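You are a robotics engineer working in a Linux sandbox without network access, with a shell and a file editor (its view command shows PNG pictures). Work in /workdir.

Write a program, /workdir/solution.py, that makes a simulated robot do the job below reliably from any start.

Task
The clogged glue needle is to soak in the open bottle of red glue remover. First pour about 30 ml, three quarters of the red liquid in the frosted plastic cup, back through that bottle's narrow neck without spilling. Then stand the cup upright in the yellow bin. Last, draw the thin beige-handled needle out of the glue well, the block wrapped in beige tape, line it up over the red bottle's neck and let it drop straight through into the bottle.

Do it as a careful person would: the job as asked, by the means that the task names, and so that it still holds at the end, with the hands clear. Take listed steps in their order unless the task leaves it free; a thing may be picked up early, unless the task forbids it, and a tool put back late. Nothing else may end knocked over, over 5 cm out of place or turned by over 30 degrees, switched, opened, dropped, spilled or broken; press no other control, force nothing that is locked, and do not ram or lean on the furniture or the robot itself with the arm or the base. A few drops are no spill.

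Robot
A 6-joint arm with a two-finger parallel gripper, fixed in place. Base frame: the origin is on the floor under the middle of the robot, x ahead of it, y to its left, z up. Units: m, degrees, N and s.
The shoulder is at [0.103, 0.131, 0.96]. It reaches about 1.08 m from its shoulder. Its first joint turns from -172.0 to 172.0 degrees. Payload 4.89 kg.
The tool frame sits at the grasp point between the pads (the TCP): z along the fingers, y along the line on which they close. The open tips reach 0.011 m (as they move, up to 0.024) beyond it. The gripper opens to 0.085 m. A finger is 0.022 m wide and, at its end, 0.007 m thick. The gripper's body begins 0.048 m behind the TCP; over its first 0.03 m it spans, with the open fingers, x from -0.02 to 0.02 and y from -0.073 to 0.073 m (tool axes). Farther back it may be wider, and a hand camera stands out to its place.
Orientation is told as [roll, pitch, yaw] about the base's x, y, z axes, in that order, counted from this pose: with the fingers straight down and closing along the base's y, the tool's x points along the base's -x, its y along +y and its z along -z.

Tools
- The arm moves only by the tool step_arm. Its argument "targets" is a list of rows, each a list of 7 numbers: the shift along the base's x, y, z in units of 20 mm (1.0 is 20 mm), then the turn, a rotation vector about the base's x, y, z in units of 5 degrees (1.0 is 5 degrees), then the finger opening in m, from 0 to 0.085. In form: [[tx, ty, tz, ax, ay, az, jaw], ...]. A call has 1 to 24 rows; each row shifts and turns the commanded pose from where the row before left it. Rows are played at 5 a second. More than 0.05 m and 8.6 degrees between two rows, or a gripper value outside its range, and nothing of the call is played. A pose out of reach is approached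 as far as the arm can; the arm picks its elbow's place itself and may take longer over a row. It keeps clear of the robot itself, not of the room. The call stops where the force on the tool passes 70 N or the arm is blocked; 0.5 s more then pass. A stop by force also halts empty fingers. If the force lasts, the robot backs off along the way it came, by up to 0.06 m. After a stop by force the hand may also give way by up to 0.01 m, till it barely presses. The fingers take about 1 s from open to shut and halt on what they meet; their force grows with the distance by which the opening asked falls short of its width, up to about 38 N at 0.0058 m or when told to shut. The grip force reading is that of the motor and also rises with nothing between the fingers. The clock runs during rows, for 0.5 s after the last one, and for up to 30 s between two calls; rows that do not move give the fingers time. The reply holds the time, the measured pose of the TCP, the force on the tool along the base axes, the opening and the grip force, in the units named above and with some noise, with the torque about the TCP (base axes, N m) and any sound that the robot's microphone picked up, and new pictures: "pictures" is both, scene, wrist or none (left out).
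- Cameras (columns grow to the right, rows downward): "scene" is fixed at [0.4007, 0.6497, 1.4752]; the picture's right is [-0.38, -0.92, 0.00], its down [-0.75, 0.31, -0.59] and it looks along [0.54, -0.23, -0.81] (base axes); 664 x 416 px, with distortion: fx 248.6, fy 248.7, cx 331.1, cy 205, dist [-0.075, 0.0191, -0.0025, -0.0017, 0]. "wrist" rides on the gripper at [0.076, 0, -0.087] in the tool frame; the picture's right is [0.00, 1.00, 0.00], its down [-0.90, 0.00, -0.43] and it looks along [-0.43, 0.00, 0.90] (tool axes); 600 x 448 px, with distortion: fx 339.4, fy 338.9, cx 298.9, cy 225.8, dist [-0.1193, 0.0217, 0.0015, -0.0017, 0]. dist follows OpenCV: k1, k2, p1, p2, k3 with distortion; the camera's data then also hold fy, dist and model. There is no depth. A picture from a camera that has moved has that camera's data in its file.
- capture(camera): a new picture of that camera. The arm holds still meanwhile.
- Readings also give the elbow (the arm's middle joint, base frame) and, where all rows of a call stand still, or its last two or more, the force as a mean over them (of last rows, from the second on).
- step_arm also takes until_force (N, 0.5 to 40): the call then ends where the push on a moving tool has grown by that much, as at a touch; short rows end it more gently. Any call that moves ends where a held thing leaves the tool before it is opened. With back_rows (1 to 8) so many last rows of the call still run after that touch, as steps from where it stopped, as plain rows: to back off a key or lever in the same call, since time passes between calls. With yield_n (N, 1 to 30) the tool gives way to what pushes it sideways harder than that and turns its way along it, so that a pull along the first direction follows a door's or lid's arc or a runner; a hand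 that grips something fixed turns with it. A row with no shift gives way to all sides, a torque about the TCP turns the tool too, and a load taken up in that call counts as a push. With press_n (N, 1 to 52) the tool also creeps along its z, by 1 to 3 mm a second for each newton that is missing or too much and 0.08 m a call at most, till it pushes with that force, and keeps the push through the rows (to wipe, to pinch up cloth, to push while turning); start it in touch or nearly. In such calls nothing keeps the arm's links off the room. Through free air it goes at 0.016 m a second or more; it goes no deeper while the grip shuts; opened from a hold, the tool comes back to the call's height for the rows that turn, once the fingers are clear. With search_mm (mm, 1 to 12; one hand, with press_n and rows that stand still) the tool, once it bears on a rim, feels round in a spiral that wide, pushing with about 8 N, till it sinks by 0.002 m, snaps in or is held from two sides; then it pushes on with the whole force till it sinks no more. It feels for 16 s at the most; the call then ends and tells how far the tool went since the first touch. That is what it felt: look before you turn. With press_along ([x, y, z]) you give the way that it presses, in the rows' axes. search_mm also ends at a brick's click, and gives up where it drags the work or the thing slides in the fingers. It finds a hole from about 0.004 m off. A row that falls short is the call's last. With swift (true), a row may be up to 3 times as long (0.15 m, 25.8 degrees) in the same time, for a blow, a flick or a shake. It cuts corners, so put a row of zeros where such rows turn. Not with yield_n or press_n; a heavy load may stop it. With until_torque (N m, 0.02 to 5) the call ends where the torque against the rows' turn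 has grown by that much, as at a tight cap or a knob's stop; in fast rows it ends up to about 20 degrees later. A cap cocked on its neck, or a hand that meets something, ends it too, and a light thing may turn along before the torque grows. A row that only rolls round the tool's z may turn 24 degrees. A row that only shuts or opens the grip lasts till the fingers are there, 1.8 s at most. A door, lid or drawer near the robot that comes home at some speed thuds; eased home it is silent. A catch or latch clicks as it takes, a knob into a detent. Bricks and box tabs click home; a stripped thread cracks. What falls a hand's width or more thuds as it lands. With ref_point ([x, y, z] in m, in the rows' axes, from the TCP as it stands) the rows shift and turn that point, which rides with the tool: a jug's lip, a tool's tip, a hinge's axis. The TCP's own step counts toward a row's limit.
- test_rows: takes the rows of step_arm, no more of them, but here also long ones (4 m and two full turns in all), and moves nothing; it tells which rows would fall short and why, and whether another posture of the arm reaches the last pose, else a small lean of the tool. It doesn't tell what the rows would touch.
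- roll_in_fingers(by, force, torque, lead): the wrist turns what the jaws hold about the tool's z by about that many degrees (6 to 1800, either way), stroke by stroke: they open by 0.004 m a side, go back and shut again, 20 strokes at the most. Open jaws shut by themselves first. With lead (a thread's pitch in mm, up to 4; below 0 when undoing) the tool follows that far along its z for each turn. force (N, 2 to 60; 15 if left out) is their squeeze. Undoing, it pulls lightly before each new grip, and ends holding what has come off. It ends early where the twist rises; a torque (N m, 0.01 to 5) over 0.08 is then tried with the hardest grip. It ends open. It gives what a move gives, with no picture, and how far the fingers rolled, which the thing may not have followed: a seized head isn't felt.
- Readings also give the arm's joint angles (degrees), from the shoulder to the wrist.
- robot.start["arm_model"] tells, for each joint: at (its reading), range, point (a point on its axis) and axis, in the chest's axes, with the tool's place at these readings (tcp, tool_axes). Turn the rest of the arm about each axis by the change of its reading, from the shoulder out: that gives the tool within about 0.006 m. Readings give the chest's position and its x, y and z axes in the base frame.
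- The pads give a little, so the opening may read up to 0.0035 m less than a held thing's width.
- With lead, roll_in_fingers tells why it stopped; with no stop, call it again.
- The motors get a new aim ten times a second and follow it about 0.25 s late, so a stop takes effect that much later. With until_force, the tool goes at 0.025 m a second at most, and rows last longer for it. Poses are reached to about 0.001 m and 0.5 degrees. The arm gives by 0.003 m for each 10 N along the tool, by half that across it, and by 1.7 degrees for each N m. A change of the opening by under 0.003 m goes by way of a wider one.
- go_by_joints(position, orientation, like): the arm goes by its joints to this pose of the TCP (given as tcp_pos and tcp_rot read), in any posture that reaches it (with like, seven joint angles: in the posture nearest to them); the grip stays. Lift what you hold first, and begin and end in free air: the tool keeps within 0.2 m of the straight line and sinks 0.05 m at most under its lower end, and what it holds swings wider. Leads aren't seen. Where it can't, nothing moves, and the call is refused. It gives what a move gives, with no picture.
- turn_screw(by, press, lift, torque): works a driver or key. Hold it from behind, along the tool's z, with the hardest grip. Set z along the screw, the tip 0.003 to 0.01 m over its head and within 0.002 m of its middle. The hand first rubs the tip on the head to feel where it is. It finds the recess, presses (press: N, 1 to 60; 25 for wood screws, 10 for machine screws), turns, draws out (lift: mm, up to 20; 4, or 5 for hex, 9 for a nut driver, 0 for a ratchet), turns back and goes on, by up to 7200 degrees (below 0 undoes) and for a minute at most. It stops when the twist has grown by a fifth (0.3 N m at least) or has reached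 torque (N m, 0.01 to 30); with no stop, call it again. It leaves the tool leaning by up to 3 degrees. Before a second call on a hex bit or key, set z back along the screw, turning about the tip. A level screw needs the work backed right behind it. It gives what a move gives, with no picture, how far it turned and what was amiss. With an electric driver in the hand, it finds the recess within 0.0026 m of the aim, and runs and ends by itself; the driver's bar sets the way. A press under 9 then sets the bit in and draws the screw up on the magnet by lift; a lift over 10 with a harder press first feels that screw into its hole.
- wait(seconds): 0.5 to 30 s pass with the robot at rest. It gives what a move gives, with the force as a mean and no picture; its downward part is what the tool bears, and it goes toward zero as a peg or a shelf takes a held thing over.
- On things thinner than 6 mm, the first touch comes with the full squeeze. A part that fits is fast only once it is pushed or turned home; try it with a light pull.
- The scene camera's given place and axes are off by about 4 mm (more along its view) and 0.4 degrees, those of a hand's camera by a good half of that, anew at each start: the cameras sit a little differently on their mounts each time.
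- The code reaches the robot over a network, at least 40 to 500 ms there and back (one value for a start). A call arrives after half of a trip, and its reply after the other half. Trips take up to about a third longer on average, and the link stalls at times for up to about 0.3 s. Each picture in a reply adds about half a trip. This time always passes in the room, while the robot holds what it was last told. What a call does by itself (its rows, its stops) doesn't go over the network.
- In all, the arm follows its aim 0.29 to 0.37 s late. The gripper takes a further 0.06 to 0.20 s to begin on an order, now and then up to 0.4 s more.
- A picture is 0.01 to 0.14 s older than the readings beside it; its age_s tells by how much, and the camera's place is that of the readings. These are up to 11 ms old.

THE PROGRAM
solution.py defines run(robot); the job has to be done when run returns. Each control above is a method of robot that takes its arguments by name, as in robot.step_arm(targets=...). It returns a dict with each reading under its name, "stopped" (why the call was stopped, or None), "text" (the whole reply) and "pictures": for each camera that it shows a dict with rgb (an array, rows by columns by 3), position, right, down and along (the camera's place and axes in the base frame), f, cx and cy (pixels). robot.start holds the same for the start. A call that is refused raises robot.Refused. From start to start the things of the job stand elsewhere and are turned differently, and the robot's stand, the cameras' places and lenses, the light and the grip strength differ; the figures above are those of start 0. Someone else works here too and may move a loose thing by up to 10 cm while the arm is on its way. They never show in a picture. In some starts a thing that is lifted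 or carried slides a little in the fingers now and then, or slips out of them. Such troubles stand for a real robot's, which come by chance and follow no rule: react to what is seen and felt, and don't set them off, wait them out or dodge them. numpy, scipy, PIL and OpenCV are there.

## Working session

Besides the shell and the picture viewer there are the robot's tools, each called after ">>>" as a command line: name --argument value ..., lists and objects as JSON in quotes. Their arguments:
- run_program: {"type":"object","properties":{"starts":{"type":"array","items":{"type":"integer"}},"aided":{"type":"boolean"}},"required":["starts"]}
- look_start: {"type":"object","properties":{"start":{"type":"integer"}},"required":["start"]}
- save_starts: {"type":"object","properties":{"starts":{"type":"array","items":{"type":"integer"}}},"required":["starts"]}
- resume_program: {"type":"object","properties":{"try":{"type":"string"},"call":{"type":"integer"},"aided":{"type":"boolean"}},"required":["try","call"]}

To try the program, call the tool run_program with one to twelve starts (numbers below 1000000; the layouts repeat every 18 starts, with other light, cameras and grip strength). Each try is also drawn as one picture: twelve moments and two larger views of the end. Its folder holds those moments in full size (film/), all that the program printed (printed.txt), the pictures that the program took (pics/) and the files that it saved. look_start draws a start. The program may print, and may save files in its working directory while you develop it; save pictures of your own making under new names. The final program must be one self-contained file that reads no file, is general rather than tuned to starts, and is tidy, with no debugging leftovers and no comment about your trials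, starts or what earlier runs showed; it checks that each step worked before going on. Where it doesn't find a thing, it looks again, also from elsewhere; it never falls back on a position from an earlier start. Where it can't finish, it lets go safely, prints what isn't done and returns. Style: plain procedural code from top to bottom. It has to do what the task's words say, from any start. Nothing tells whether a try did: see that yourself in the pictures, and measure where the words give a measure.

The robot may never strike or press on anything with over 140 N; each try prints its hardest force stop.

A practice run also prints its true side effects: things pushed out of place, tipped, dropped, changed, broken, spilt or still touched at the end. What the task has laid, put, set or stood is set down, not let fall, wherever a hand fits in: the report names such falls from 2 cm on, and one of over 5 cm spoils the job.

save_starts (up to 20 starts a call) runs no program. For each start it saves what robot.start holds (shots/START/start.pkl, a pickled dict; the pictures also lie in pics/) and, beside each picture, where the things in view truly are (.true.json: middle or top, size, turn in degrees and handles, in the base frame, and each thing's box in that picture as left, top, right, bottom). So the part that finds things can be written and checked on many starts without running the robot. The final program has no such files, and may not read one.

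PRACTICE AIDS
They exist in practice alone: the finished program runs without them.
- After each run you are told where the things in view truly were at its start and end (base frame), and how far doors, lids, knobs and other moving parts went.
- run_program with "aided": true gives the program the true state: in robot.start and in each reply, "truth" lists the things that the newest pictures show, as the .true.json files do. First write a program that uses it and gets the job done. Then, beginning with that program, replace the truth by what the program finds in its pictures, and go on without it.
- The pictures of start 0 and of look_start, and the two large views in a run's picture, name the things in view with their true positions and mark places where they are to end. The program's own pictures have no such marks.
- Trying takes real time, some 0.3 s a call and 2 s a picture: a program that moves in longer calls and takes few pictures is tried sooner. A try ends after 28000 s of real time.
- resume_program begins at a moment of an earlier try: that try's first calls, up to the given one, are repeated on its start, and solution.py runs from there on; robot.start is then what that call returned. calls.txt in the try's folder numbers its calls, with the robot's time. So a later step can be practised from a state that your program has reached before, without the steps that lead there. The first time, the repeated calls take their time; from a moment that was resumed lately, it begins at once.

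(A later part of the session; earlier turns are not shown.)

>>> run_program --starts '[0,1,2,3,4,5,6,7,8,9,10,11]' --aided true

```text
start 0: the program ran to its end; ended at 378 s after 131 calls; force stops 0; side effects: none; picture: runs/017_start0/film.png
truly, at the start (base frame, m): frosted plastic cup middle [0.497, 0.601, 0.793], turned -27.0 degrees; glue remover bottle middle [0.568, 0.781, 0.816], turned -6.0 degrees; reject bin top [0.83, 0.198, 0.754], turned -26.0 degrees
truly, at the end (base frame, m): frosted plastic cup middle [0.497, 0.601, 0.793], turned -27.0 degrees; glue remover bottle middle [0.568, 0.781, 0.816], turned -6.0 degrees; glue needle middle [0.59, 0.563, 0.752], turned -153.0 degrees; lid middle [0.689, 0.617, 0.868], turned 115.0 degrees; glue bottle middle [0.689, 0.617, 0.811], turned 115.0 degrees; taped glue well middle [0.586, 0.513, 0.769], turned -46.0 degrees; spare wheel middle [0.658, 0.542, 0.751], turned -45.0 degrees; black dipping cap middle [0.531, 0.493, 0.754], turned -45.0 degrees; hatch cover middle [0.675, 0.52, 0.752], turned -5.0 degrees; spare wheel middle [0.691, 0.543, 0.753], turned -45.0 degrees; hatch cover middle [0.671, 0.507, 0.752], turned -45.0 degrees; hatch cover middle [0.688, 0.52, 0.755], turned 25.0 degrees; spare wheel middle [0.689, 0.521, 0.753], turned -45.0 degrees; armour plate middle [0.465, 0.547, 0.751], turned 5.0 degrees; hatch cover middle [0.659, 0.487, 0.751], turned 15.0 degrees; hatch cover middle [0.685, 0.498, 0.755], turned 155.0 degrees
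Trying again: the needle is not in the fingers.
Trying again: the needle is not in the fingers.
Trying again: the needle is not in the fingers.
Trying again: the needle is not in the fingers.
Trying again: the needle is not in the fingers.
Trying again: the needle is not in the fingers.
Trying again: the needle is not in the fingers.
Stopped: it failed each time. Not done: drop the needle into the bottle.

start 1: the program ran to its end; ended at 97 s after 35 calls; force stops 0; side effects: none; picture: runs/017_start1/film.png
truly, at the start (base frame, m): frosted plastic cup middle [0.543, 0.652, 0.793], turned 138.0 degrees; glue remover bottle middle [0.742, 0.697, 0.816], turned -67.0 degrees; glue needle middle [0.583, 0.52, 0.788], turned -44.0 degrees
truly, at the end (base frame, m): frosted plastic cup middle [0.543, 0.652, 0.793], turned 138.0 degrees; glue remover bottle middle [0.742, 0.697, 0.816], turned -67.0 degrees; glue needle middle [0.596, 0.552, 0.764], turned 37.0 degrees; lid middle [0.69, 0.617, 0.868], turned 115.0 degrees; taped glue well middle [0.585, 0.514, 0.769], turned -45.0 degrees; black dipping cap middle [0.531, 0.493, 0.754], turned -45.0 degrees; hook dish middle [0.583, 0.424, 0.757], turned -45.0 degrees; glue bottle middle [0.69, 0.617, 0.811], turned 115.0 degrees; hatch cover middle [0.659, 0.486, 0.751], turned 15.0 degrees; spare wheel middle [0.658, 0.542, 0.751], turned -45.0 degrees; hatch cover middle [0.671, 0.507, 0.752], turned -45.0 degrees; hatch cover middle [0.675, 0.52, 0.752], turned -5.0 degrees; armour plate middle [0.465, 0.547, 0.751], turned 5.0 degrees; hatch cover middle [0.685, 0.498, 0.755], turned 155.0 degrees; stowage box middle [0.681, 0.488, 0.753], turned -45.0 degrees; hatch cover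 middle [0.688, 0.52, 0.755], turned 25.0 degrees
Trying again: the needle is not in the fingers.
Stopped: the hand can't get at the needle. Not done: drop the needle into the bottle.

start 2: the program ran to its end; ended at 103 s after 35 calls; force stops 0; side effects: none; picture: runs/017_start2/film.png
truly, at the start (base frame, m): frosted plastic cup middle [0.42, 0.758, 0.793], turned -1.0 degrees; glue remover bottle middle [0.327, 0.582, 0.816], turned -80.0 degrees; reject bin top [0.775, 0.16, 0.754], turned -68.0 degrees; glue needle middle [0.512, 0.52, 0.788], turned -44.0 degrees
truly, at the end (base frame, m): frosted plastic cup middle [0.42, 0.758, 0.793], turned -1.0 degrees; glue remover bottle middle [0.327, 0.582, 0.816], turned -80.0 degrees; glue needle middle [0.531, 0.563, 0.752], turned -21.0 degrees; lid middle [0.619, 0.617, 0.868], turned 115.0 degrees; taped glue well middle [0.514, 0.514, 0.769], turned -45.0 degrees; black dipping cap middle [0.46, 0.493, 0.754], turned -45.0 degrees; glue bottle middle [0.619, 0.617, 0.811], turned 115.0 degrees; hook dish middle [0.512, 0.424, 0.757], turned -45.0 degrees; hatch cover middle [0.588, 0.486, 0.751], turned 15.0 degrees; spare wheel middle [0.587, 0.542, 0.751], turned -45.0 degrees; hatch cover middle [0.6, 0.507, 0.752], turned -45.0 degrees; hatch cover middle [0.605, 0.52, 0.752], turned -5.0 degrees; hatch cover middle [0.614, 0.498, 0.755], turned 155.0 degrees; stowage box middle [0.61, 0.488, 0.753], turned -45.0 degrees; armour plate middle [0.394, 0.547, 0.751], turned 5.0 degrees; hatch cover middle [0.618, 0.52, 0.755], turned 25.0 degrees
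Trying again: the needle is not in the fingers.
Stopped: the hand can't get at the needle. Not done: drop the needle into the bottle.

start 3: the program ran to its end; ended at 155 s after 55 calls; force stops 0; side effects: none; picture: runs/017_start3/film.png
truly, at the start (base frame, m): frosted plastic cup middle [0.366, 0.604, 0.793], turned 112.0 degrees; glue remover bottle middle [0.344, 0.834, 0.816], turned -163.0 degrees; reject bin top [0.907, 0.219, 0.754], turned -37.0 degrees; glue needle middle [0.512, 0.52, 0.788], turned -44.0 degrees; tweezer arm middle [0.446, 0.364, 0.757], turned to -0.0 degrees (shut 0.0, open 6.0); steel tweezers middle [0.453, 0.367, 0.757], turned 123.0 degrees; tank hull middle [0.366, 0.462, 0.762], turned -58.0 degrees
truly, at the end (base frame, m): frosted plastic cup middle [0.366, 0.604, 0.793], turned 112.0 degrees; glue remover bottle middle [0.344, 0.834, 0.816], turned -163.0 degrees; reject bin top [0.907, 0.219, 0.754], turned -37.0 degrees; tank hull middle [0.244, 0.734, 0.759], turned 35.0 degrees; lid middle [0.566, 0.849, 0.758], turned -45.0 degrees; lid middle [0.619, 0.617, 0.868], turned 115.0 degrees; glue bottle middle [0.619, 0.617, 0.811], turned 115.0 degrees; taped glue well middle [0.515, 0.513, 0.769], turned -45.0 degrees; tank hull middle [0.366, 0.462, 0.762], turned -58.0 degrees; black dipping cap middle [0.46, 0.493, 0.754], turned -45.0 degrees
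truly, parts that move: tweezer arm turns from 0 (shut) to 6 (open) degrees: -0 at the start, -0 to -0 on the way, -0 at the end; dial turns from 0 (shut) to 355 (open) degrees: 0 at the start, 0 to 0 on the way, 0 at the end
Trying again: the needle is not in the fingers.
Done.

start 4: the program ran to its end; ended at 93 s after 35 calls; force stops 0; side effects: none; picture: runs/017_start4/film.png
truly, at the start (base frame, m): frosted plastic cup middle [0.394, 0.763, 0.793], turned 0.0 degrees; glue remover bottle middle [0.57, 0.74, 0.816], turned -131.0 degrees; reject bin top [0.843, 0.258, 0.754], turned -23.0 degrees; glue needle middle [0.512, 0.52, 0.788], turned -44.0 degrees
truly, at the end (base frame, m): frosted plastic cup middle [0.394, 0.763, 0.793], turned 0.0 degrees; glue remover bottle middle [0.57, 0.74, 0.816], turned -131.0 degrees; glue needle middle [0.54, 0.647, 0.752], turned 176.0 degrees; lid middle [0.619, 0.617, 0.868], turned 115.0 degrees; taped glue well middle [0.514, 0.514, 0.769], turned -45.0 degrees; black dipping cap middle [0.46, 0.493, 0.754], turned -45.0 degrees; hook dish middle [0.512, 0.424, 0.757], turned -45.0 degrees; glue bottle middle [0.619, 0.617, 0.811], turned 115.0 degrees; hatch cover middle [0.588, 0.487, 0.751], turned 15.0 degrees; spare wheel middle [0.587, 0.542, 0.751], turned -45.0 degrees; hatch cover middle [0.6, 0.507, 0.752], turned -45.0 degrees; hatch cover middle [0.604, 0.52, 0.752], turned -5.0 degrees; armour plate middle [0.394, 0.547, 0.751], turned 5.0 degrees; hatch cover middle [0.614, 0.498, 0.755], turned 155.0 degrees; stowage box middle [0.61, 0.488, 0.753], turned -45.0 degrees; hatch cover middle [0.617, 0.52, 0.755], turned 25.0 degrees
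Trying again: the needle is not in the fingers.
Stopped: the hand can't get at the needle. Not done: drop the needle into the bottle.

start 5: the program ran to its end; ended at 156 s after 56 calls; force stops 0; side effects: none; picture: runs/017_start5/film.png
truly, at the start (base frame, m): frosted plastic cup middle [0.293, 0.813, 0.793], turned 26.0 degrees; glue remover bottle middle [0.25, 0.602, 0.816], turned 139.0 degrees; glue needle middle [0.441, 0.52, 0.788], turned -44.0 degrees
truly, at the end (base frame, m): frosted plastic cup middle [0.293, 0.813, 0.793], turned 26.0 degrees; glue remover bottle middle [0.25, 0.602, 0.816], turned 139.0 degrees; armour plate middle [0.324, 0.547, 0.751], turned 5.0 degrees; tank hull middle [0.296, 0.462, 0.762], turned -58.0 degrees; black dipping cap middle [0.389, 0.493, 0.754], turned -45.0 degrees; tank hull middle [0.173, 0.734, 0.759], turned 35.0 degrees; taped glue well middle [0.443, 0.514, 0.769], turned -45.0 degrees; tweezer arm middle [0.375, 0.364, 0.757], turned to -0.0 degrees (shut 0.0, open 6.0); lid middle [0.548, 0.617, 0.868], turned 115.0 degrees; hook dish middle [0.441, 0.424, 0.757], turned -45.0 degrees; steel tweezers middle [0.382, 0.367, 0.757], turned 123.0 degrees; spare wheel middle [0.517, 0.542, 0.751], turned -45.0 degrees; glue bottle middle [0.548, 0.617, 0.811], turned 115.0 degrees; hatch cover middle [0.517, 0.486, 0.751], turned 15.0 degrees; hatch cover middle [0.529, 0.507, 0.752], turned -45.0 degrees; hatch cover middle [0.534, 0.52, 0.752], turned -5.0 degrees
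truly, parts that move: tweezer arm turns from 0 (shut) to 6 (open) degrees: -0 at the start, -0 to -0 on the way, -0 at the end
Trying again: the needle is not in the fingers.
Done.

start 6: the program ran to its end; ended at 98 s after 35 calls; force stops 0; side effects: none; picture: runs/017_start6/film.png
truly, at the start (base frame, m): frosted plastic cup middle [0.334, 0.687, 0.793], turned -87.0 degrees; glue remover bottle middle [0.465, 0.677, 0.816], turned -77.0 degrees; reject bin top [0.728, 0.245, 0.756], turned -55.0 degrees; glue needle middle [0.512, 0.591, 0.788], turned -44.0 degrees; steel tweezers middle [0.453, 0.438, 0.757], turned 123.0 degrees; tweezer arm middle [0.446, 0.435, 0.757], turned to -0.0 degrees (shut 0.0, open 6.0)
truly, at the end (base frame, m): frosted plastic cup middle [0.334, 0.687, 0.793], turned -87.0 degrees; glue remover bottle middle [0.465, 0.677, 0.816], turned -77.0 degrees; glue needle middle [0.531, 0.633, 0.752], turned -16.0 degrees; lid middle [0.619, 0.687, 0.868], turned 115.0 degrees; taped glue well middle [0.515, 0.585, 0.769], turned -44.0 degrees; black dipping cap middle [0.46, 0.564, 0.754], turned -45.0 degrees; hook dish middle [0.512, 0.494, 0.757], turned -45.0 degrees; glue bottle middle [0.619, 0.687, 0.811], turned 115.0 degrees; hatch cover middle [0.588, 0.557, 0.751], turned 15.0 degrees; spare wheel middle [0.587, 0.613, 0.751], turned -45.0 degrees; hatch cover middle [0.6, 0.578, 0.752], turned -45.0 degrees; hatch cover middle [0.605, 0.591, 0.752], turned -5.0 degrees; hatch cover middle [0.614, 0.569, 0.755], turned 155.0 degrees; stowage box middle [0.61, 0.558, 0.753], turned -45.0 degrees; armour plate middle [0.394, 0.618, 0.751], turned 5.0 degrees; hatch cover middle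 [0.618, 0.591, 0.755], turned 25.0 degrees
truly, parts that move: tweezer arm turns from 0 (shut) to 6 (open) degrees: -0 at the start, -0 to -0 on the way, -0 at the end
Trying again: the needle is not in the fingers.
Stopped: the hand can't get at the needle. Not done: drop the needle into the bottle.

start 7: the program ran to its end; ended at 158 s after 59 calls; force stops 0; side effects: none; picture: runs/017_start7/film.png
truly, at the start (base frame, m): frosted plastic cup middle [0.387, 0.627, 0.793], turned 104.0 degrees; glue remover bottle middle [0.538, 0.86, 0.816], turned 27.0 degrees
truly, at the end (base frame, m): frosted plastic cup middle [0.387, 0.627, 0.793], turned 104.0 degrees; glue remover bottle middle [0.538, 0.86, 0.816], turned 27.0 degrees; lid middle [0.636, 0.849, 0.758], turned -45.0 degrees; lid middle [0.689, 0.617, 0.868], turned 115.0 degrees; tank hull middle [0.314, 0.734, 0.759], turned 35.0 degrees; glue bottle middle [0.689, 0.617, 0.811], turned 115.0 degrees; taped glue well middle [0.585, 0.514, 0.769], turned -45.0 degrees; black dipping cap middle [0.531, 0.493, 0.754], turned -45.0 degrees; domed cream lid middle [0.76, 0.561, 0.779], turned -45.0 degrees; tank hull middle [0.437, 0.463, 0.762], turned -58.0 degrees; hand cream pot middle [0.76, 0.561, 0.759], turned -45.0 degrees; wheel dish middle [0.697, 0.515, 0.757], turned -45.0 degrees; bag of spare wheels middle [0.805, 0.62, 0.754]
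truly, parts that move: tweezer arm turns from 0 (shut) to 6 (open) degrees: -0 at the start, -0 to -0 on the way, -0 at the end; dial turns from 0 (shut) to 355 (open) degrees: 0 at the start, 0 to 0 on the way, 0 at the end
Trying again: the needle is not in the fingers.
Done.

start 8: the program ran to its end; ended at 109 s after 35 calls; force stops 0; side effects: none; picture: runs/017_start8/film.png
truly, at the start (base frame, m): frosted plastic cup middle [0.324, 0.764, 0.793], turned 63.0 degrees; glue remover bottle middle [0.45, 0.774, 0.816], turned -147.0 degrees; reject bin top [0.742, 0.119, 0.754], turned -139.0 degrees; glue needle middle [0.476, 0.485, 0.788], turned -44.0 degrees; lid middle [0.583, 0.582, 0.868], turned 115.0 degrees; hook dish middle [0.476, 0.388, 0.757], turned -45.0 degrees; steel tweezers middle [0.417, 0.332, 0.757], turned 123.0 degrees; tweezer arm middle [0.41, 0.329, 0.757], turned to -0.0 degrees (shut 0.0, open 6.0); plate dish middle [0.575, 0.387, 0.757], turned -45.0 degrees; taped glue well middle [0.479, 0.479, 0.769], turned -45.0 degrees; black dipping cap middle [0.424, 0.458, 0.754], turned -45.0 degrees; tank hull middle [0.331, 0.427, 0.762], turned -58.0 degrees; hatch dish middle [0.605, 0.294, 0.757], turned -45.0 degrees; glue bottle middle [0.583, 0.582, 0.811], turned 115.0 degrees; wheel dish middle [0.591, 0.48, 0.757], turned -45.0 degrees; spare wheel middle [0.552, 0.507, 0.751], turned -45.0 degrees
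truly, at the end (base frame, m): frosted plastic cup middle [0.324, 0.764, 0.793], turned 63.0 degrees; glue remover bottle middle [0.45, 0.774, 0.816], turned -147.0 degrees; glue needle middle [0.506, 0.519, 0.752], turned -19.0 degrees; lid middle [0.583, 0.582, 0.868], turned 115.0 degrees; taped glue well middle [0.479, 0.479, 0.769], turned -45.0 degrees; black dipping cap middle [0.424, 0.458, 0.754], turned -45.0 degrees; hook dish middle [0.476, 0.388, 0.757], turned -45.0 degrees; glue bottle middle [0.583, 0.582, 0.811], turned 115.0 degrees; hatch cover middle [0.552, 0.451, 0.751], turned 15.0 degrees; spare wheel middle [0.552, 0.507, 0.751], turned -45.0 degrees; hatch cover middle [0.565, 0.472, 0.752], turned -45.0 degrees; hatch cover middle [0.569, 0.485, 0.752], turned -5.0 degrees; hatch cover middle [0.579, 0.463, 0.755], turned 155.0 degrees; stowage box middle [0.575, 0.452, 0.753], turned -45.0 degrees; armour plate middle [0.359, 0.512, 0.751], turned 5.0 degrees; hatch cover middle [0.582, 0.485, 0.755], turned 25.0 degrees
truly, parts that move: tweezer arm turns from 0 (shut) to 6 (open) degrees: -0 at the start, -0 to -0 on the way, -0 at the end
Trying again: the needle is not in the fingers.
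Stopped: the hand can't get at the needle. Not done: drop the needle into the bottle.

start 9: the program ran to its end; ended at 91 s after 34 calls; force stops 0; side effects: none; picture: runs/017_start9/film.png
truly, at the start (base frame, m): frosted plastic cup middle [0.331, 0.827, 0.793], turned -167.0 degrees; glue remover bottle middle [0.381, 0.935, 0.816], turned -106.0 degrees; glue needle middle [0.476, 0.556, 0.788], turned -44.0 degrees; tweezer arm middle [0.41, 0.4, 0.757], turned to -0.0 degrees (shut 0.0, open 6.0); steel tweezers middle [0.417, 0.403, 0.757], turned 123.0 degrees
truly, at the end (base frame, m): frosted plastic cup middle [0.331, 0.827, 0.793], turned -167.0 degrees; glue remover bottle middle [0.381, 0.935, 0.816], turned -106.0 degrees; glue needle middle [0.497, 0.581, 0.764], turned 132.0 degrees; lid middle [0.583, 0.652, 0.868], turned 115.0 degrees; taped glue well middle [0.478, 0.55, 0.769], turned -45.0 degrees; black dipping cap middle [0.424, 0.529, 0.754], turned -45.0 degrees; hook dish middle [0.476, 0.459, 0.757], turned -45.0 degrees; glue bottle middle [0.583, 0.652, 0.811], turned 115.0 degrees; hatch cover middle [0.552, 0.522, 0.751], turned 15.0 degrees; spare wheel middle [0.552, 0.578, 0.751], turned -45.0 degrees; hatch cover middle [0.565, 0.543, 0.752], turned -45.0 degrees; hatch cover middle [0.569, 0.556, 0.752], turned -5.0 degrees; hatch cover middle [0.579, 0.534, 0.755], turned 155.0 degrees; stowage box middle [0.575, 0.523, 0.753], turned -45.0 degrees; armour plate middle [0.359, 0.583, 0.751], turned 5.0 degrees; hatch cover middle [0.582, 0.555, 0.755], turned 25.0 degrees
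truly, parts that move: tweezer arm turns from 0 (shut) to 6 (open) degrees: -0 at the start, -0 to -0 on the way, -0 at the end
Trying again: the needle is not in the fingers.
Stopped: the hand can't get at the needle. Not done: drop the needle into the bottle.

start 10: the program ran to its end; ended at 111 s after 35 calls; force stops 0; side effects: none; picture: runs/017_start10/film.png
truly, at the start (base frame, m): frosted plastic cup middle [0.387, 0.646, 0.793], turned 70.0 degrees; glue remover bottle middle [0.576, 0.702, 0.816], turned 119.0 degrees; glue needle middle [0.547, 0.556, 0.788], turned -44.0 degrees; tweezer arm middle [0.481, 0.4, 0.757], turned to -0.0 degrees (shut 0.0, open 6.0)
truly, at the end (base frame, m): frosted plastic cup middle [0.387, 0.646, 0.793], turned 70.0 degrees; glue remover bottle middle [0.576, 0.702, 0.816], turned 119.0 degrees; glue needle middle [0.582, 0.64, 0.752], turned 163.0 degrees; lid middle [0.654, 0.652, 0.868], turned 115.0 degrees; taped glue well middle [0.55, 0.549, 0.769], turned -45.0 degrees; black dipping cap middle [0.495, 0.528, 0.754], turned -45.0 degrees; glue bottle middle [0.654, 0.652, 0.811], turned 115.0 degrees; hook dish middle [0.547, 0.459, 0.757], turned -45.0 degrees; hatch cover middle [0.623, 0.522, 0.751], turned 15.0 degrees; spare wheel middle [0.623, 0.577, 0.751], turned -45.0 degrees; hatch cover middle [0.636, 0.543, 0.752], turned -45.0 degrees; hatch cover middle [0.64, 0.555, 0.752], turned -5.0 degrees; armour plate middle [0.43, 0.582, 0.751], turned 5.0 degrees; hatch cover middle [0.65, 0.533, 0.755], turned 155.0 degrees; stowage box middle [0.646, 0.523, 0.753], turned -45.0 degrees; hatch cover middle [0.653, 0.555, 0.755], turned 25.0 degrees
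truly, parts that move: tweezer arm turns from 0 (shut) to 6 (open) degrees: -0 at the start, -0 to -0 on the way, -0 at the end
Trying again: the needle is not in the fingers.
Stopped: the hand can't get at the needle. Not done: drop the needle into the bottle.

start 11: the program ran to its end; ended at 97 s after 35 calls; force stops 0; side effects: none; picture: runs/017_start11/film.png
truly, at the start (base frame, m): frosted plastic cup middle [0.331, 0.691, 0.793], turned 178.0 degrees; glue remover bottle middle [0.387, 0.798, 0.816], turned -140.0 degrees; reject bin top [0.793, 0.233, 0.754], turned -141.0 degrees
truly, at the end (base frame, m): frosted plastic cup middle [0.331, 0.691, 0.793], turned 178.0 degrees; glue remover bottle middle [0.387, 0.798, 0.816], turned -140.0 degrees; glue needle middle [0.429, 0.762, 0.752], turned 167.0 degrees; lid middle [0.583, 0.652, 0.868], turned 115.0 degrees; taped glue well middle [0.478, 0.551, 0.769], turned -44.0 degrees; black dipping cap middle [0.424, 0.529, 0.754], turned -45.0 degrees; hook dish middle [0.476, 0.459, 0.757], turned -45.0 degrees; glue bottle middle [0.583, 0.652, 0.811], turned 115.0 degrees; hatch cover middle [0.552, 0.522, 0.751], turned 15.0 degrees; spare wheel middle [0.552, 0.578, 0.751], turned -45.0 degrees; hatch cover middle [0.565, 0.543, 0.752], turned -45.0 degrees; hatch cover middle [0.569, 0.556, 0.752], turned -5.0 degrees; hatch cover middle [0.579, 0.534, 0.755], turned 155.0 degrees; stowage box middle [0.575, 0.523, 0.753], turned -45.0 degrees; armour plate middle [0.359, 0.583, 0.751], turned 5.0 degrees; spare wheel middle [0.578, 0.535, 0.753], turned -45.0 degrees
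Trying again: the needle is not in the fingers.
Stopped: the hand can't get at the needle. Not done: drop the needle into the bottle.
```

```bash
cd /workdir && ls && cat build.sh && wc -l src/* && cat src/10_head.py src/15_geo.py src/20_arm.py
```

```text
build.sh
dev
pics
runs
shots
solution.py
src
start0
survey.py
#!/bin/bash
# ./build.sh [dev files...]  -> solution.py
cd /workdir; cat src/*.py "$@" > solution.py; python3 -m py_compile solution.py; rm -rf __pycache__; wc -l solution.py
   63 src/10_head.py
   61 src/15_geo.py
  142 src/20_arm.py
  154 src/30_cam.py
  136 src/40_find.py
   53 src/42_needle.py
   66 src/45_held.py
  423 src/50_job.py
 1098 total
"""Pour three quarters of the cup into the remover bottle, bin the cup, drop the needle in the bottle.

Lengths are in metres, angles in degrees, volumes in millilitres. The hand's attitude is a heading and
a pitch: the fingers point along the heading, that far below level, with the camera on the upper side.
"""
import cv2
import numpy as np
from scipy.ndimage import gaussian_filter1d
from scipy.optimize import brentq, least_squares, minimize
from scipy.spatial.transform import Rotation

UP = np.array([0.0, 0.0, 1.0])
ORIGIN = np.zeros(3)

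# The robot.
SHOULDER = np.array([0.06, 0.0, 0.96])
UPPER_ARM, FOREARM = 0.425, 0.392
WRIST_BACK, WRIST_LINK, WRIST_SIDE = 0.242, 0.1, 0.134
STRETCH = UPPER_ARM + FOREARM - 0.006
OPEN = 0.085
LENS = np.array([0.0757, 0.0, -0.087])
LENS_AXES = np.array([[0.0, 1.0, 0.0], [-0.9027, 0.0, -0.4303], [-0.4303, 0.0, 0.9027]])
GAZE = np.array([-0.23, 0.0, 0.973])
HEADINGS = np.arange(0, 500, 5.0)
FINGER_EDGES = np.array([
    [[-10.7, 42.5, 3.5], [-10.7, 42.5, -22.5]], [[7.3, 41.4, 7.5], [-6.7, 41.6, 7.5]],
    [[11.3, 43, 8], [11.3, 47.5, 8]], [[11.3, 48.6, 5.5], [11.3, 48.6, 1.5]]]) / 1000
EDGE_CONTRAST = {"grey": 0.03, "pale": 0.03, "red": 0.015, "yellow": 0.04}
HAND_BALLS = np.array([
    [0, 0.052, -0.06, 0.023], [0, -0.052, -0.06, 0.023], [0, 0.02, -0.068, 0.025],
    [0, -0.02, -0.068, 0.025], [0, 0.025, -0.1, 0.033], [0, -0.025, -0.1, 0.033],
    [0, 0, -0.125, 0.04], [0, 0, -0.17, 0.045], [0, 0, -WRIST_BACK, 0.065],
    [0.085, 0, -0.105, 0.035], [0.05, 0, -0.125, 0.03], [-0.052, 0, -0.125, 0.03]])

# The bench, and the sizes of the things on it.
BENCH = 0.75
CARRY = BENCH + 0.24
RIM_HEIGHT, RIM_RADIUS, RIM_THICKNESS = 0.085, 0.0364, 0.002
CUP_DEPTH, CUP_MOUTH, CUP_FLOOR, FOOT_RADIUS = 0.083, 0.0356, 0.0292, 0.028
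BOTTLE_RADIUS, NECK_RADIUS, NECK_TOP = 0.0235, 0.011, BENCH + 0.133
COLLAR_RADIUS, COLLAR_DROP, COLLAR_THICKNESS = 0.0135, 0.0157, 0.0022
GLUE_RADIUS, GLUE_TOP = 0.028, BENCH + 0.126
BIN_WIDTH, BIN_LENGTH, BIN_HEIGHT, BIN_FLOOR = 0.148, 0.232, 0.125, BENCH + 0.004
WELL_MOUTH = BENCH + 0.039
NEEDLE_LENGTH, HANDLE_LENGTH = 0.068, 0.025

# The work.
CUP_GRIP, CUP_JAW = 0.019, 0.06
LIP = np.array([RIM_RADIUS, 0.0, 0.0])
LIP_SHORT, LIP_GAP, LIP_HEAD = 0.004, 0.005, 0.0008
DRY_TILT, POUR_RATE = 58, 0.6
VOLUME_LEFT = 30 / 0.75 - 30
NEEDLE_JAW, NEEDLE_DIP = 0.02, 0.008

state = {}


class Setback(Exception):
    """Something went wrong that another attempt may put right."""


class Unfinished(Exception):
    """A step can't be completed."""


# Geometry

def unit(v):
    return v / np.linalg.norm(v, axis=-1, keepdims=True)


def level(heading):
    return np.array([np.cos(np.radians(heading)), np.sin(np.radians(heading)), 0.0])


def at_height(place, z):
    return np.array([place[0], place[1], z])


def heading_of(way):
    return np.degrees(np.arctan2(way[1], way[0]))


def facing(place):
    """The heading from a place to the robot: the middle of the wrist's range there."""
    return heading_of(place - SHOULDER) + 180


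def apart(a, b):
    return np.hypot(a[0] - b[0], a[1] - b[1])


def tool_axes(heading, pitch):
    cos, sin = level(pitch)[:2]
    x, z = level(heading) * sin + UP * cos, level(heading) * cos - UP * sin
    return np.column_stack([x, np.cross(z, x), z])


def arc(start, end, count):
    """Level unit vectors from one heading to another."""
    angles = np.radians(np.linspace(start, end, count))
    return np.column_stack([np.cos(angles), np.sin(angles), np.zeros(count)])


def spokes(count):
    return arc(0, 360 - 360 / count, count)


def cup_radius(depth):
    return CUP_MOUTH + (CUP_FLOOR - CUP_MOUTH) * depth / CUP_DEPTH


def cup_volume(tilt, head):
    """What the round cup holds at this tilt with the surface that far above its lip."""
    cos, sin = level(tilt)[:2]
    depths = (np.arange(60) + 0.5) / 60 * CUP_DEPTH
    radii = cup_radius(depths)
    chords = np.clip((CUP_MOUTH - (depths * cos + head) / sin) / radii, -1, 1)
    return 1e6 * CUP_DEPTH * np.mean(radii ** 2 * (np.arccos(chords) - chords * np.sqrt(1 - chords ** 2)))


def in_bin(pose, offsets):
    """Points given along and across a bin whose pose is (x, y, heading of its low front)."""
    return at_height(pose, BENCH) + offsets @ np.array([level(pose[2]), level(pose[2] + 90), UP])


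# The arm

def posture(tcp, axes):
    """How far the arm is stretched in this pose, and its first joint's angle."""
    wrist = tcp - WRIST_BACK * axes[:, 2] - SHOULDER
    swing = heading_of(wrist) - np.degrees(np.arcsin(min(WRIST_SIDE / np.hypot(*wrist[:2]), 1)))
    joint = wrist + WRIST_LINK * unit(np.cross(level(swing + 90), axes[:, 2]))
    return np.hypot(joint @ level(swing), joint[2]), swing


def reachable(tcp, heading, pitch):
    axes = tool_axes(heading, pitch)
    stretch, swing = posture(tcp, axes)
    return stretch < STRETCH - 0.004 and abs(heading - swing - 180) < 150 and abs(level(swing + 90) @ axes[:, 2]) < 0.8


def within_reach(tcp, axes):
    for _ in range(4):
        tcp = tcp + level(facing(tcp)) * max(posture(tcp, axes)[0] - STRETCH, 0)
    return tcp


def note_pose(reply):
    axes = Rotation.from_euler("xyz", reply["tcp_rot"], degrees=True).as_matrix() @ np.diag([-1, 1, -1])
    swing = reply["joint angles"][0]
    heading = swing + (heading_of(axes[:, 1]) + 90 - swing) % 360
    pitch = 90 - np.degrees(np.arctan2(axes[:, 2] @ level(heading), -axes[2, 2]))
    state.update(tcp=np.array(reply["tcp_pos"]), axes=axes, heading=heading, pitch=pitch)


def play(poses, rest=1, picture=False, touch=None):
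    """Play (tcp, axes) poses and some still rows. Only a touch that was asked for may stop them."""
    rows = []
    for tcp, axes in poses:
        shift = np.round(tcp - state["tcp"], 4)
        turn = np.round(Rotation.from_matrix(axes @ state["axes"].T).as_rotvec(degrees=True), 2)
        rows.append(np.r_[shift / 0.02, turn / 5, state["jaw"]].tolist())
        state["tcp"] = state["tcp"] + shift
        state["axes"] = Rotation.from_rotvec(turn, degrees=True).as_matrix() @ state["axes"]
    rows += [[0.0] * 6 + [state["jaw"]]] * rest
    for first in range(0, len(rows), 24):
        options = {"until_force": touch} if touch else {}
        if picture and first + 24 >= len(rows):
            options["pictures"] = "wrist"
        reply = state["robot"].step_arm(targets=rows[first:first + 24], **options)
        if reply["stopped"]:
            note_pose(reply)
            break
    held = state["held"]
    if held and reply["gripper_width"] < state["jaw"] + 0.002:
        state["held"] = None
        raise Setback(f"the {held} is not in the fingers")
    if reply["stopped"] and not (touch and "force" in reply["stopped"]):
        raise Setback(reply["stopped"])
    return reply


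def move(place, heading=None, pitch=None, point=ORIGIN, speed=0.15, spin=30, steady=False, **options):
    """Take a point of the tool straight to a place; speed and spin are the most in a second.

    The move eases in and out. A steady one gets the point there first and turns at an even rate.
    """
    start = np.r_[state["tcp"] + state["axes"] @ point, state["heading"], state["pitch"]]
    end = np.r_[place, start[3] if heading is None else heading, start[4] if pitch is None else pitch]
    shifting, turning = np.linalg.norm((end - start)[:3]) / speed, np.linalg.norm((end - start)[3:]) / spin
    count = int(max(shifting, turning) * (5 if steady else 8)) + 1
    poses = []
    for row in range(1, count + 1):
        share = (1 - np.cos(np.pi * row / count)) / 2
        if steady:
            share = np.repeat([min(row / (int(shifting * 5) + 1), 1), row / count], [3, 2])
        now = start + (end - start) * share
        axes = tool_axes(*now[3:])
        poses.append((within_reach(now[:3] - axes @ point, axes), axes))
    state["heading"], state["pitch"] = end[3:]
    return play(poses, **options)


def rise():
    if state["tcp"][2] < CARRY - 0.005:
        move(at_height(state["tcp"], CARRY), speed=0.1, rest=0)


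def travel(place, heading, pitch, point=ORIGIN, **options):
    """Move to a pose by way of the height where the hand clears everything on the bench."""
    tcp = place - tool_axes(heading, pitch) @ point
    pace = {"speed": 0.12, "spin": 25} if state["held"] else {"speed": 0.18, "spin": 38}
    if apart(tcp, state["tcp"]) > 0.02 or np.hypot(heading - state["heading"], pitch - state["pitch"]) > 12:
        rise()
        if tcp[2] < CARRY - 0.005:
            move(at_height(tcp, CARRY), heading, pitch, rest=0, **pace)
    return move(place, heading, pitch, point, **pace, **options)


def set_jaw(opening, **options):
    state["jaw"] = opening
    return play([], rest=5, **options)


def look_at(place, heading, pitch, distance):
    """Take a picture with the place in its upper half, where the fingers don't hide it."""
    point = LENS + distance * GAZE
    steepest = state["seat"][3] + DRY_TILT - 10 if state["held"] == "cup" else 130
    while pitch < steepest and not reachable(place - tool_axes(heading, pitch) @ point, heading, pitch):
        pitch += 3
    return travel(place, heading, pitch, point, picture=True, rest=2)


def obstacles(skip):
    """The tall things as upright posts: x, y, radius, top."""
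    shapes = {"cup": (RIM_RADIUS, BENCH + RIM_HEIGHT), "bottle": (BOTTLE_RADIUS, NECK_TOP),
              "glue bottle": (GLUE_RADIUS, GLUE_TOP), "well": (0.018, BENCH + NEEDLE_LENGTH)}
    places = state["places"]
    posts = [[*places[name][:2], *shapes[name]] for name in shapes if name in places and name not in skip]
    if "bin" in places:
        walls = spokes(72) / np.abs(spokes(72)).max(1, keepdims=True) * [BIN_LENGTH / 2, BIN_WIDTH / 2, 0]
        posts += [[x, y, 0.005, BENCH + BIN_HEIGHT] for x, y, _ in in_bin(places["bin"], walls)]
    return np.array(posts).reshape(-1, 4)


def clearance(tcp, axes, opening, posts):
    fingers = [[0, side * (opening / 2 + y), z, radius]
               for side in (-1, 1) for y, z, radius in ((0, 0, 0.012), (0.008, -0.025, 0.016))]
    balls = np.vstack([HAND_BALLS, fingers])
    middles = tcp + balls[:, :3] @ axes.T
    beside = np.linalg.norm(middles[:, None, :2] - posts[:, :2], axis=-1) - posts[:, 2]
    above = middles[:, 2:] - posts[:, 3]
    return np.min(np.hypot(np.maximum(beside, 0), np.maximum(above, 0)) - balls[:, 3:], initial=1.0)


def choose(options, opening, skip):
    """Of options (cost, heading, [(tcp, pitch), ...]), the best in reach and clear of things, or None."""
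    posts = obstacles(skip)
    rated = []
    for cost, heading, poses in options:
        if all(reachable(tcp, heading, pitch) for tcp, pitch in poses):
            gap = min(clearance(tcp, tool_axes(heading, pitch), opening, posts) for tcp, pitch in poses)
            if gap > 0:
                rated.append((min(gap, 0.03) - cost, (heading, poses[0])))
    return best_of(rated)[1]
```

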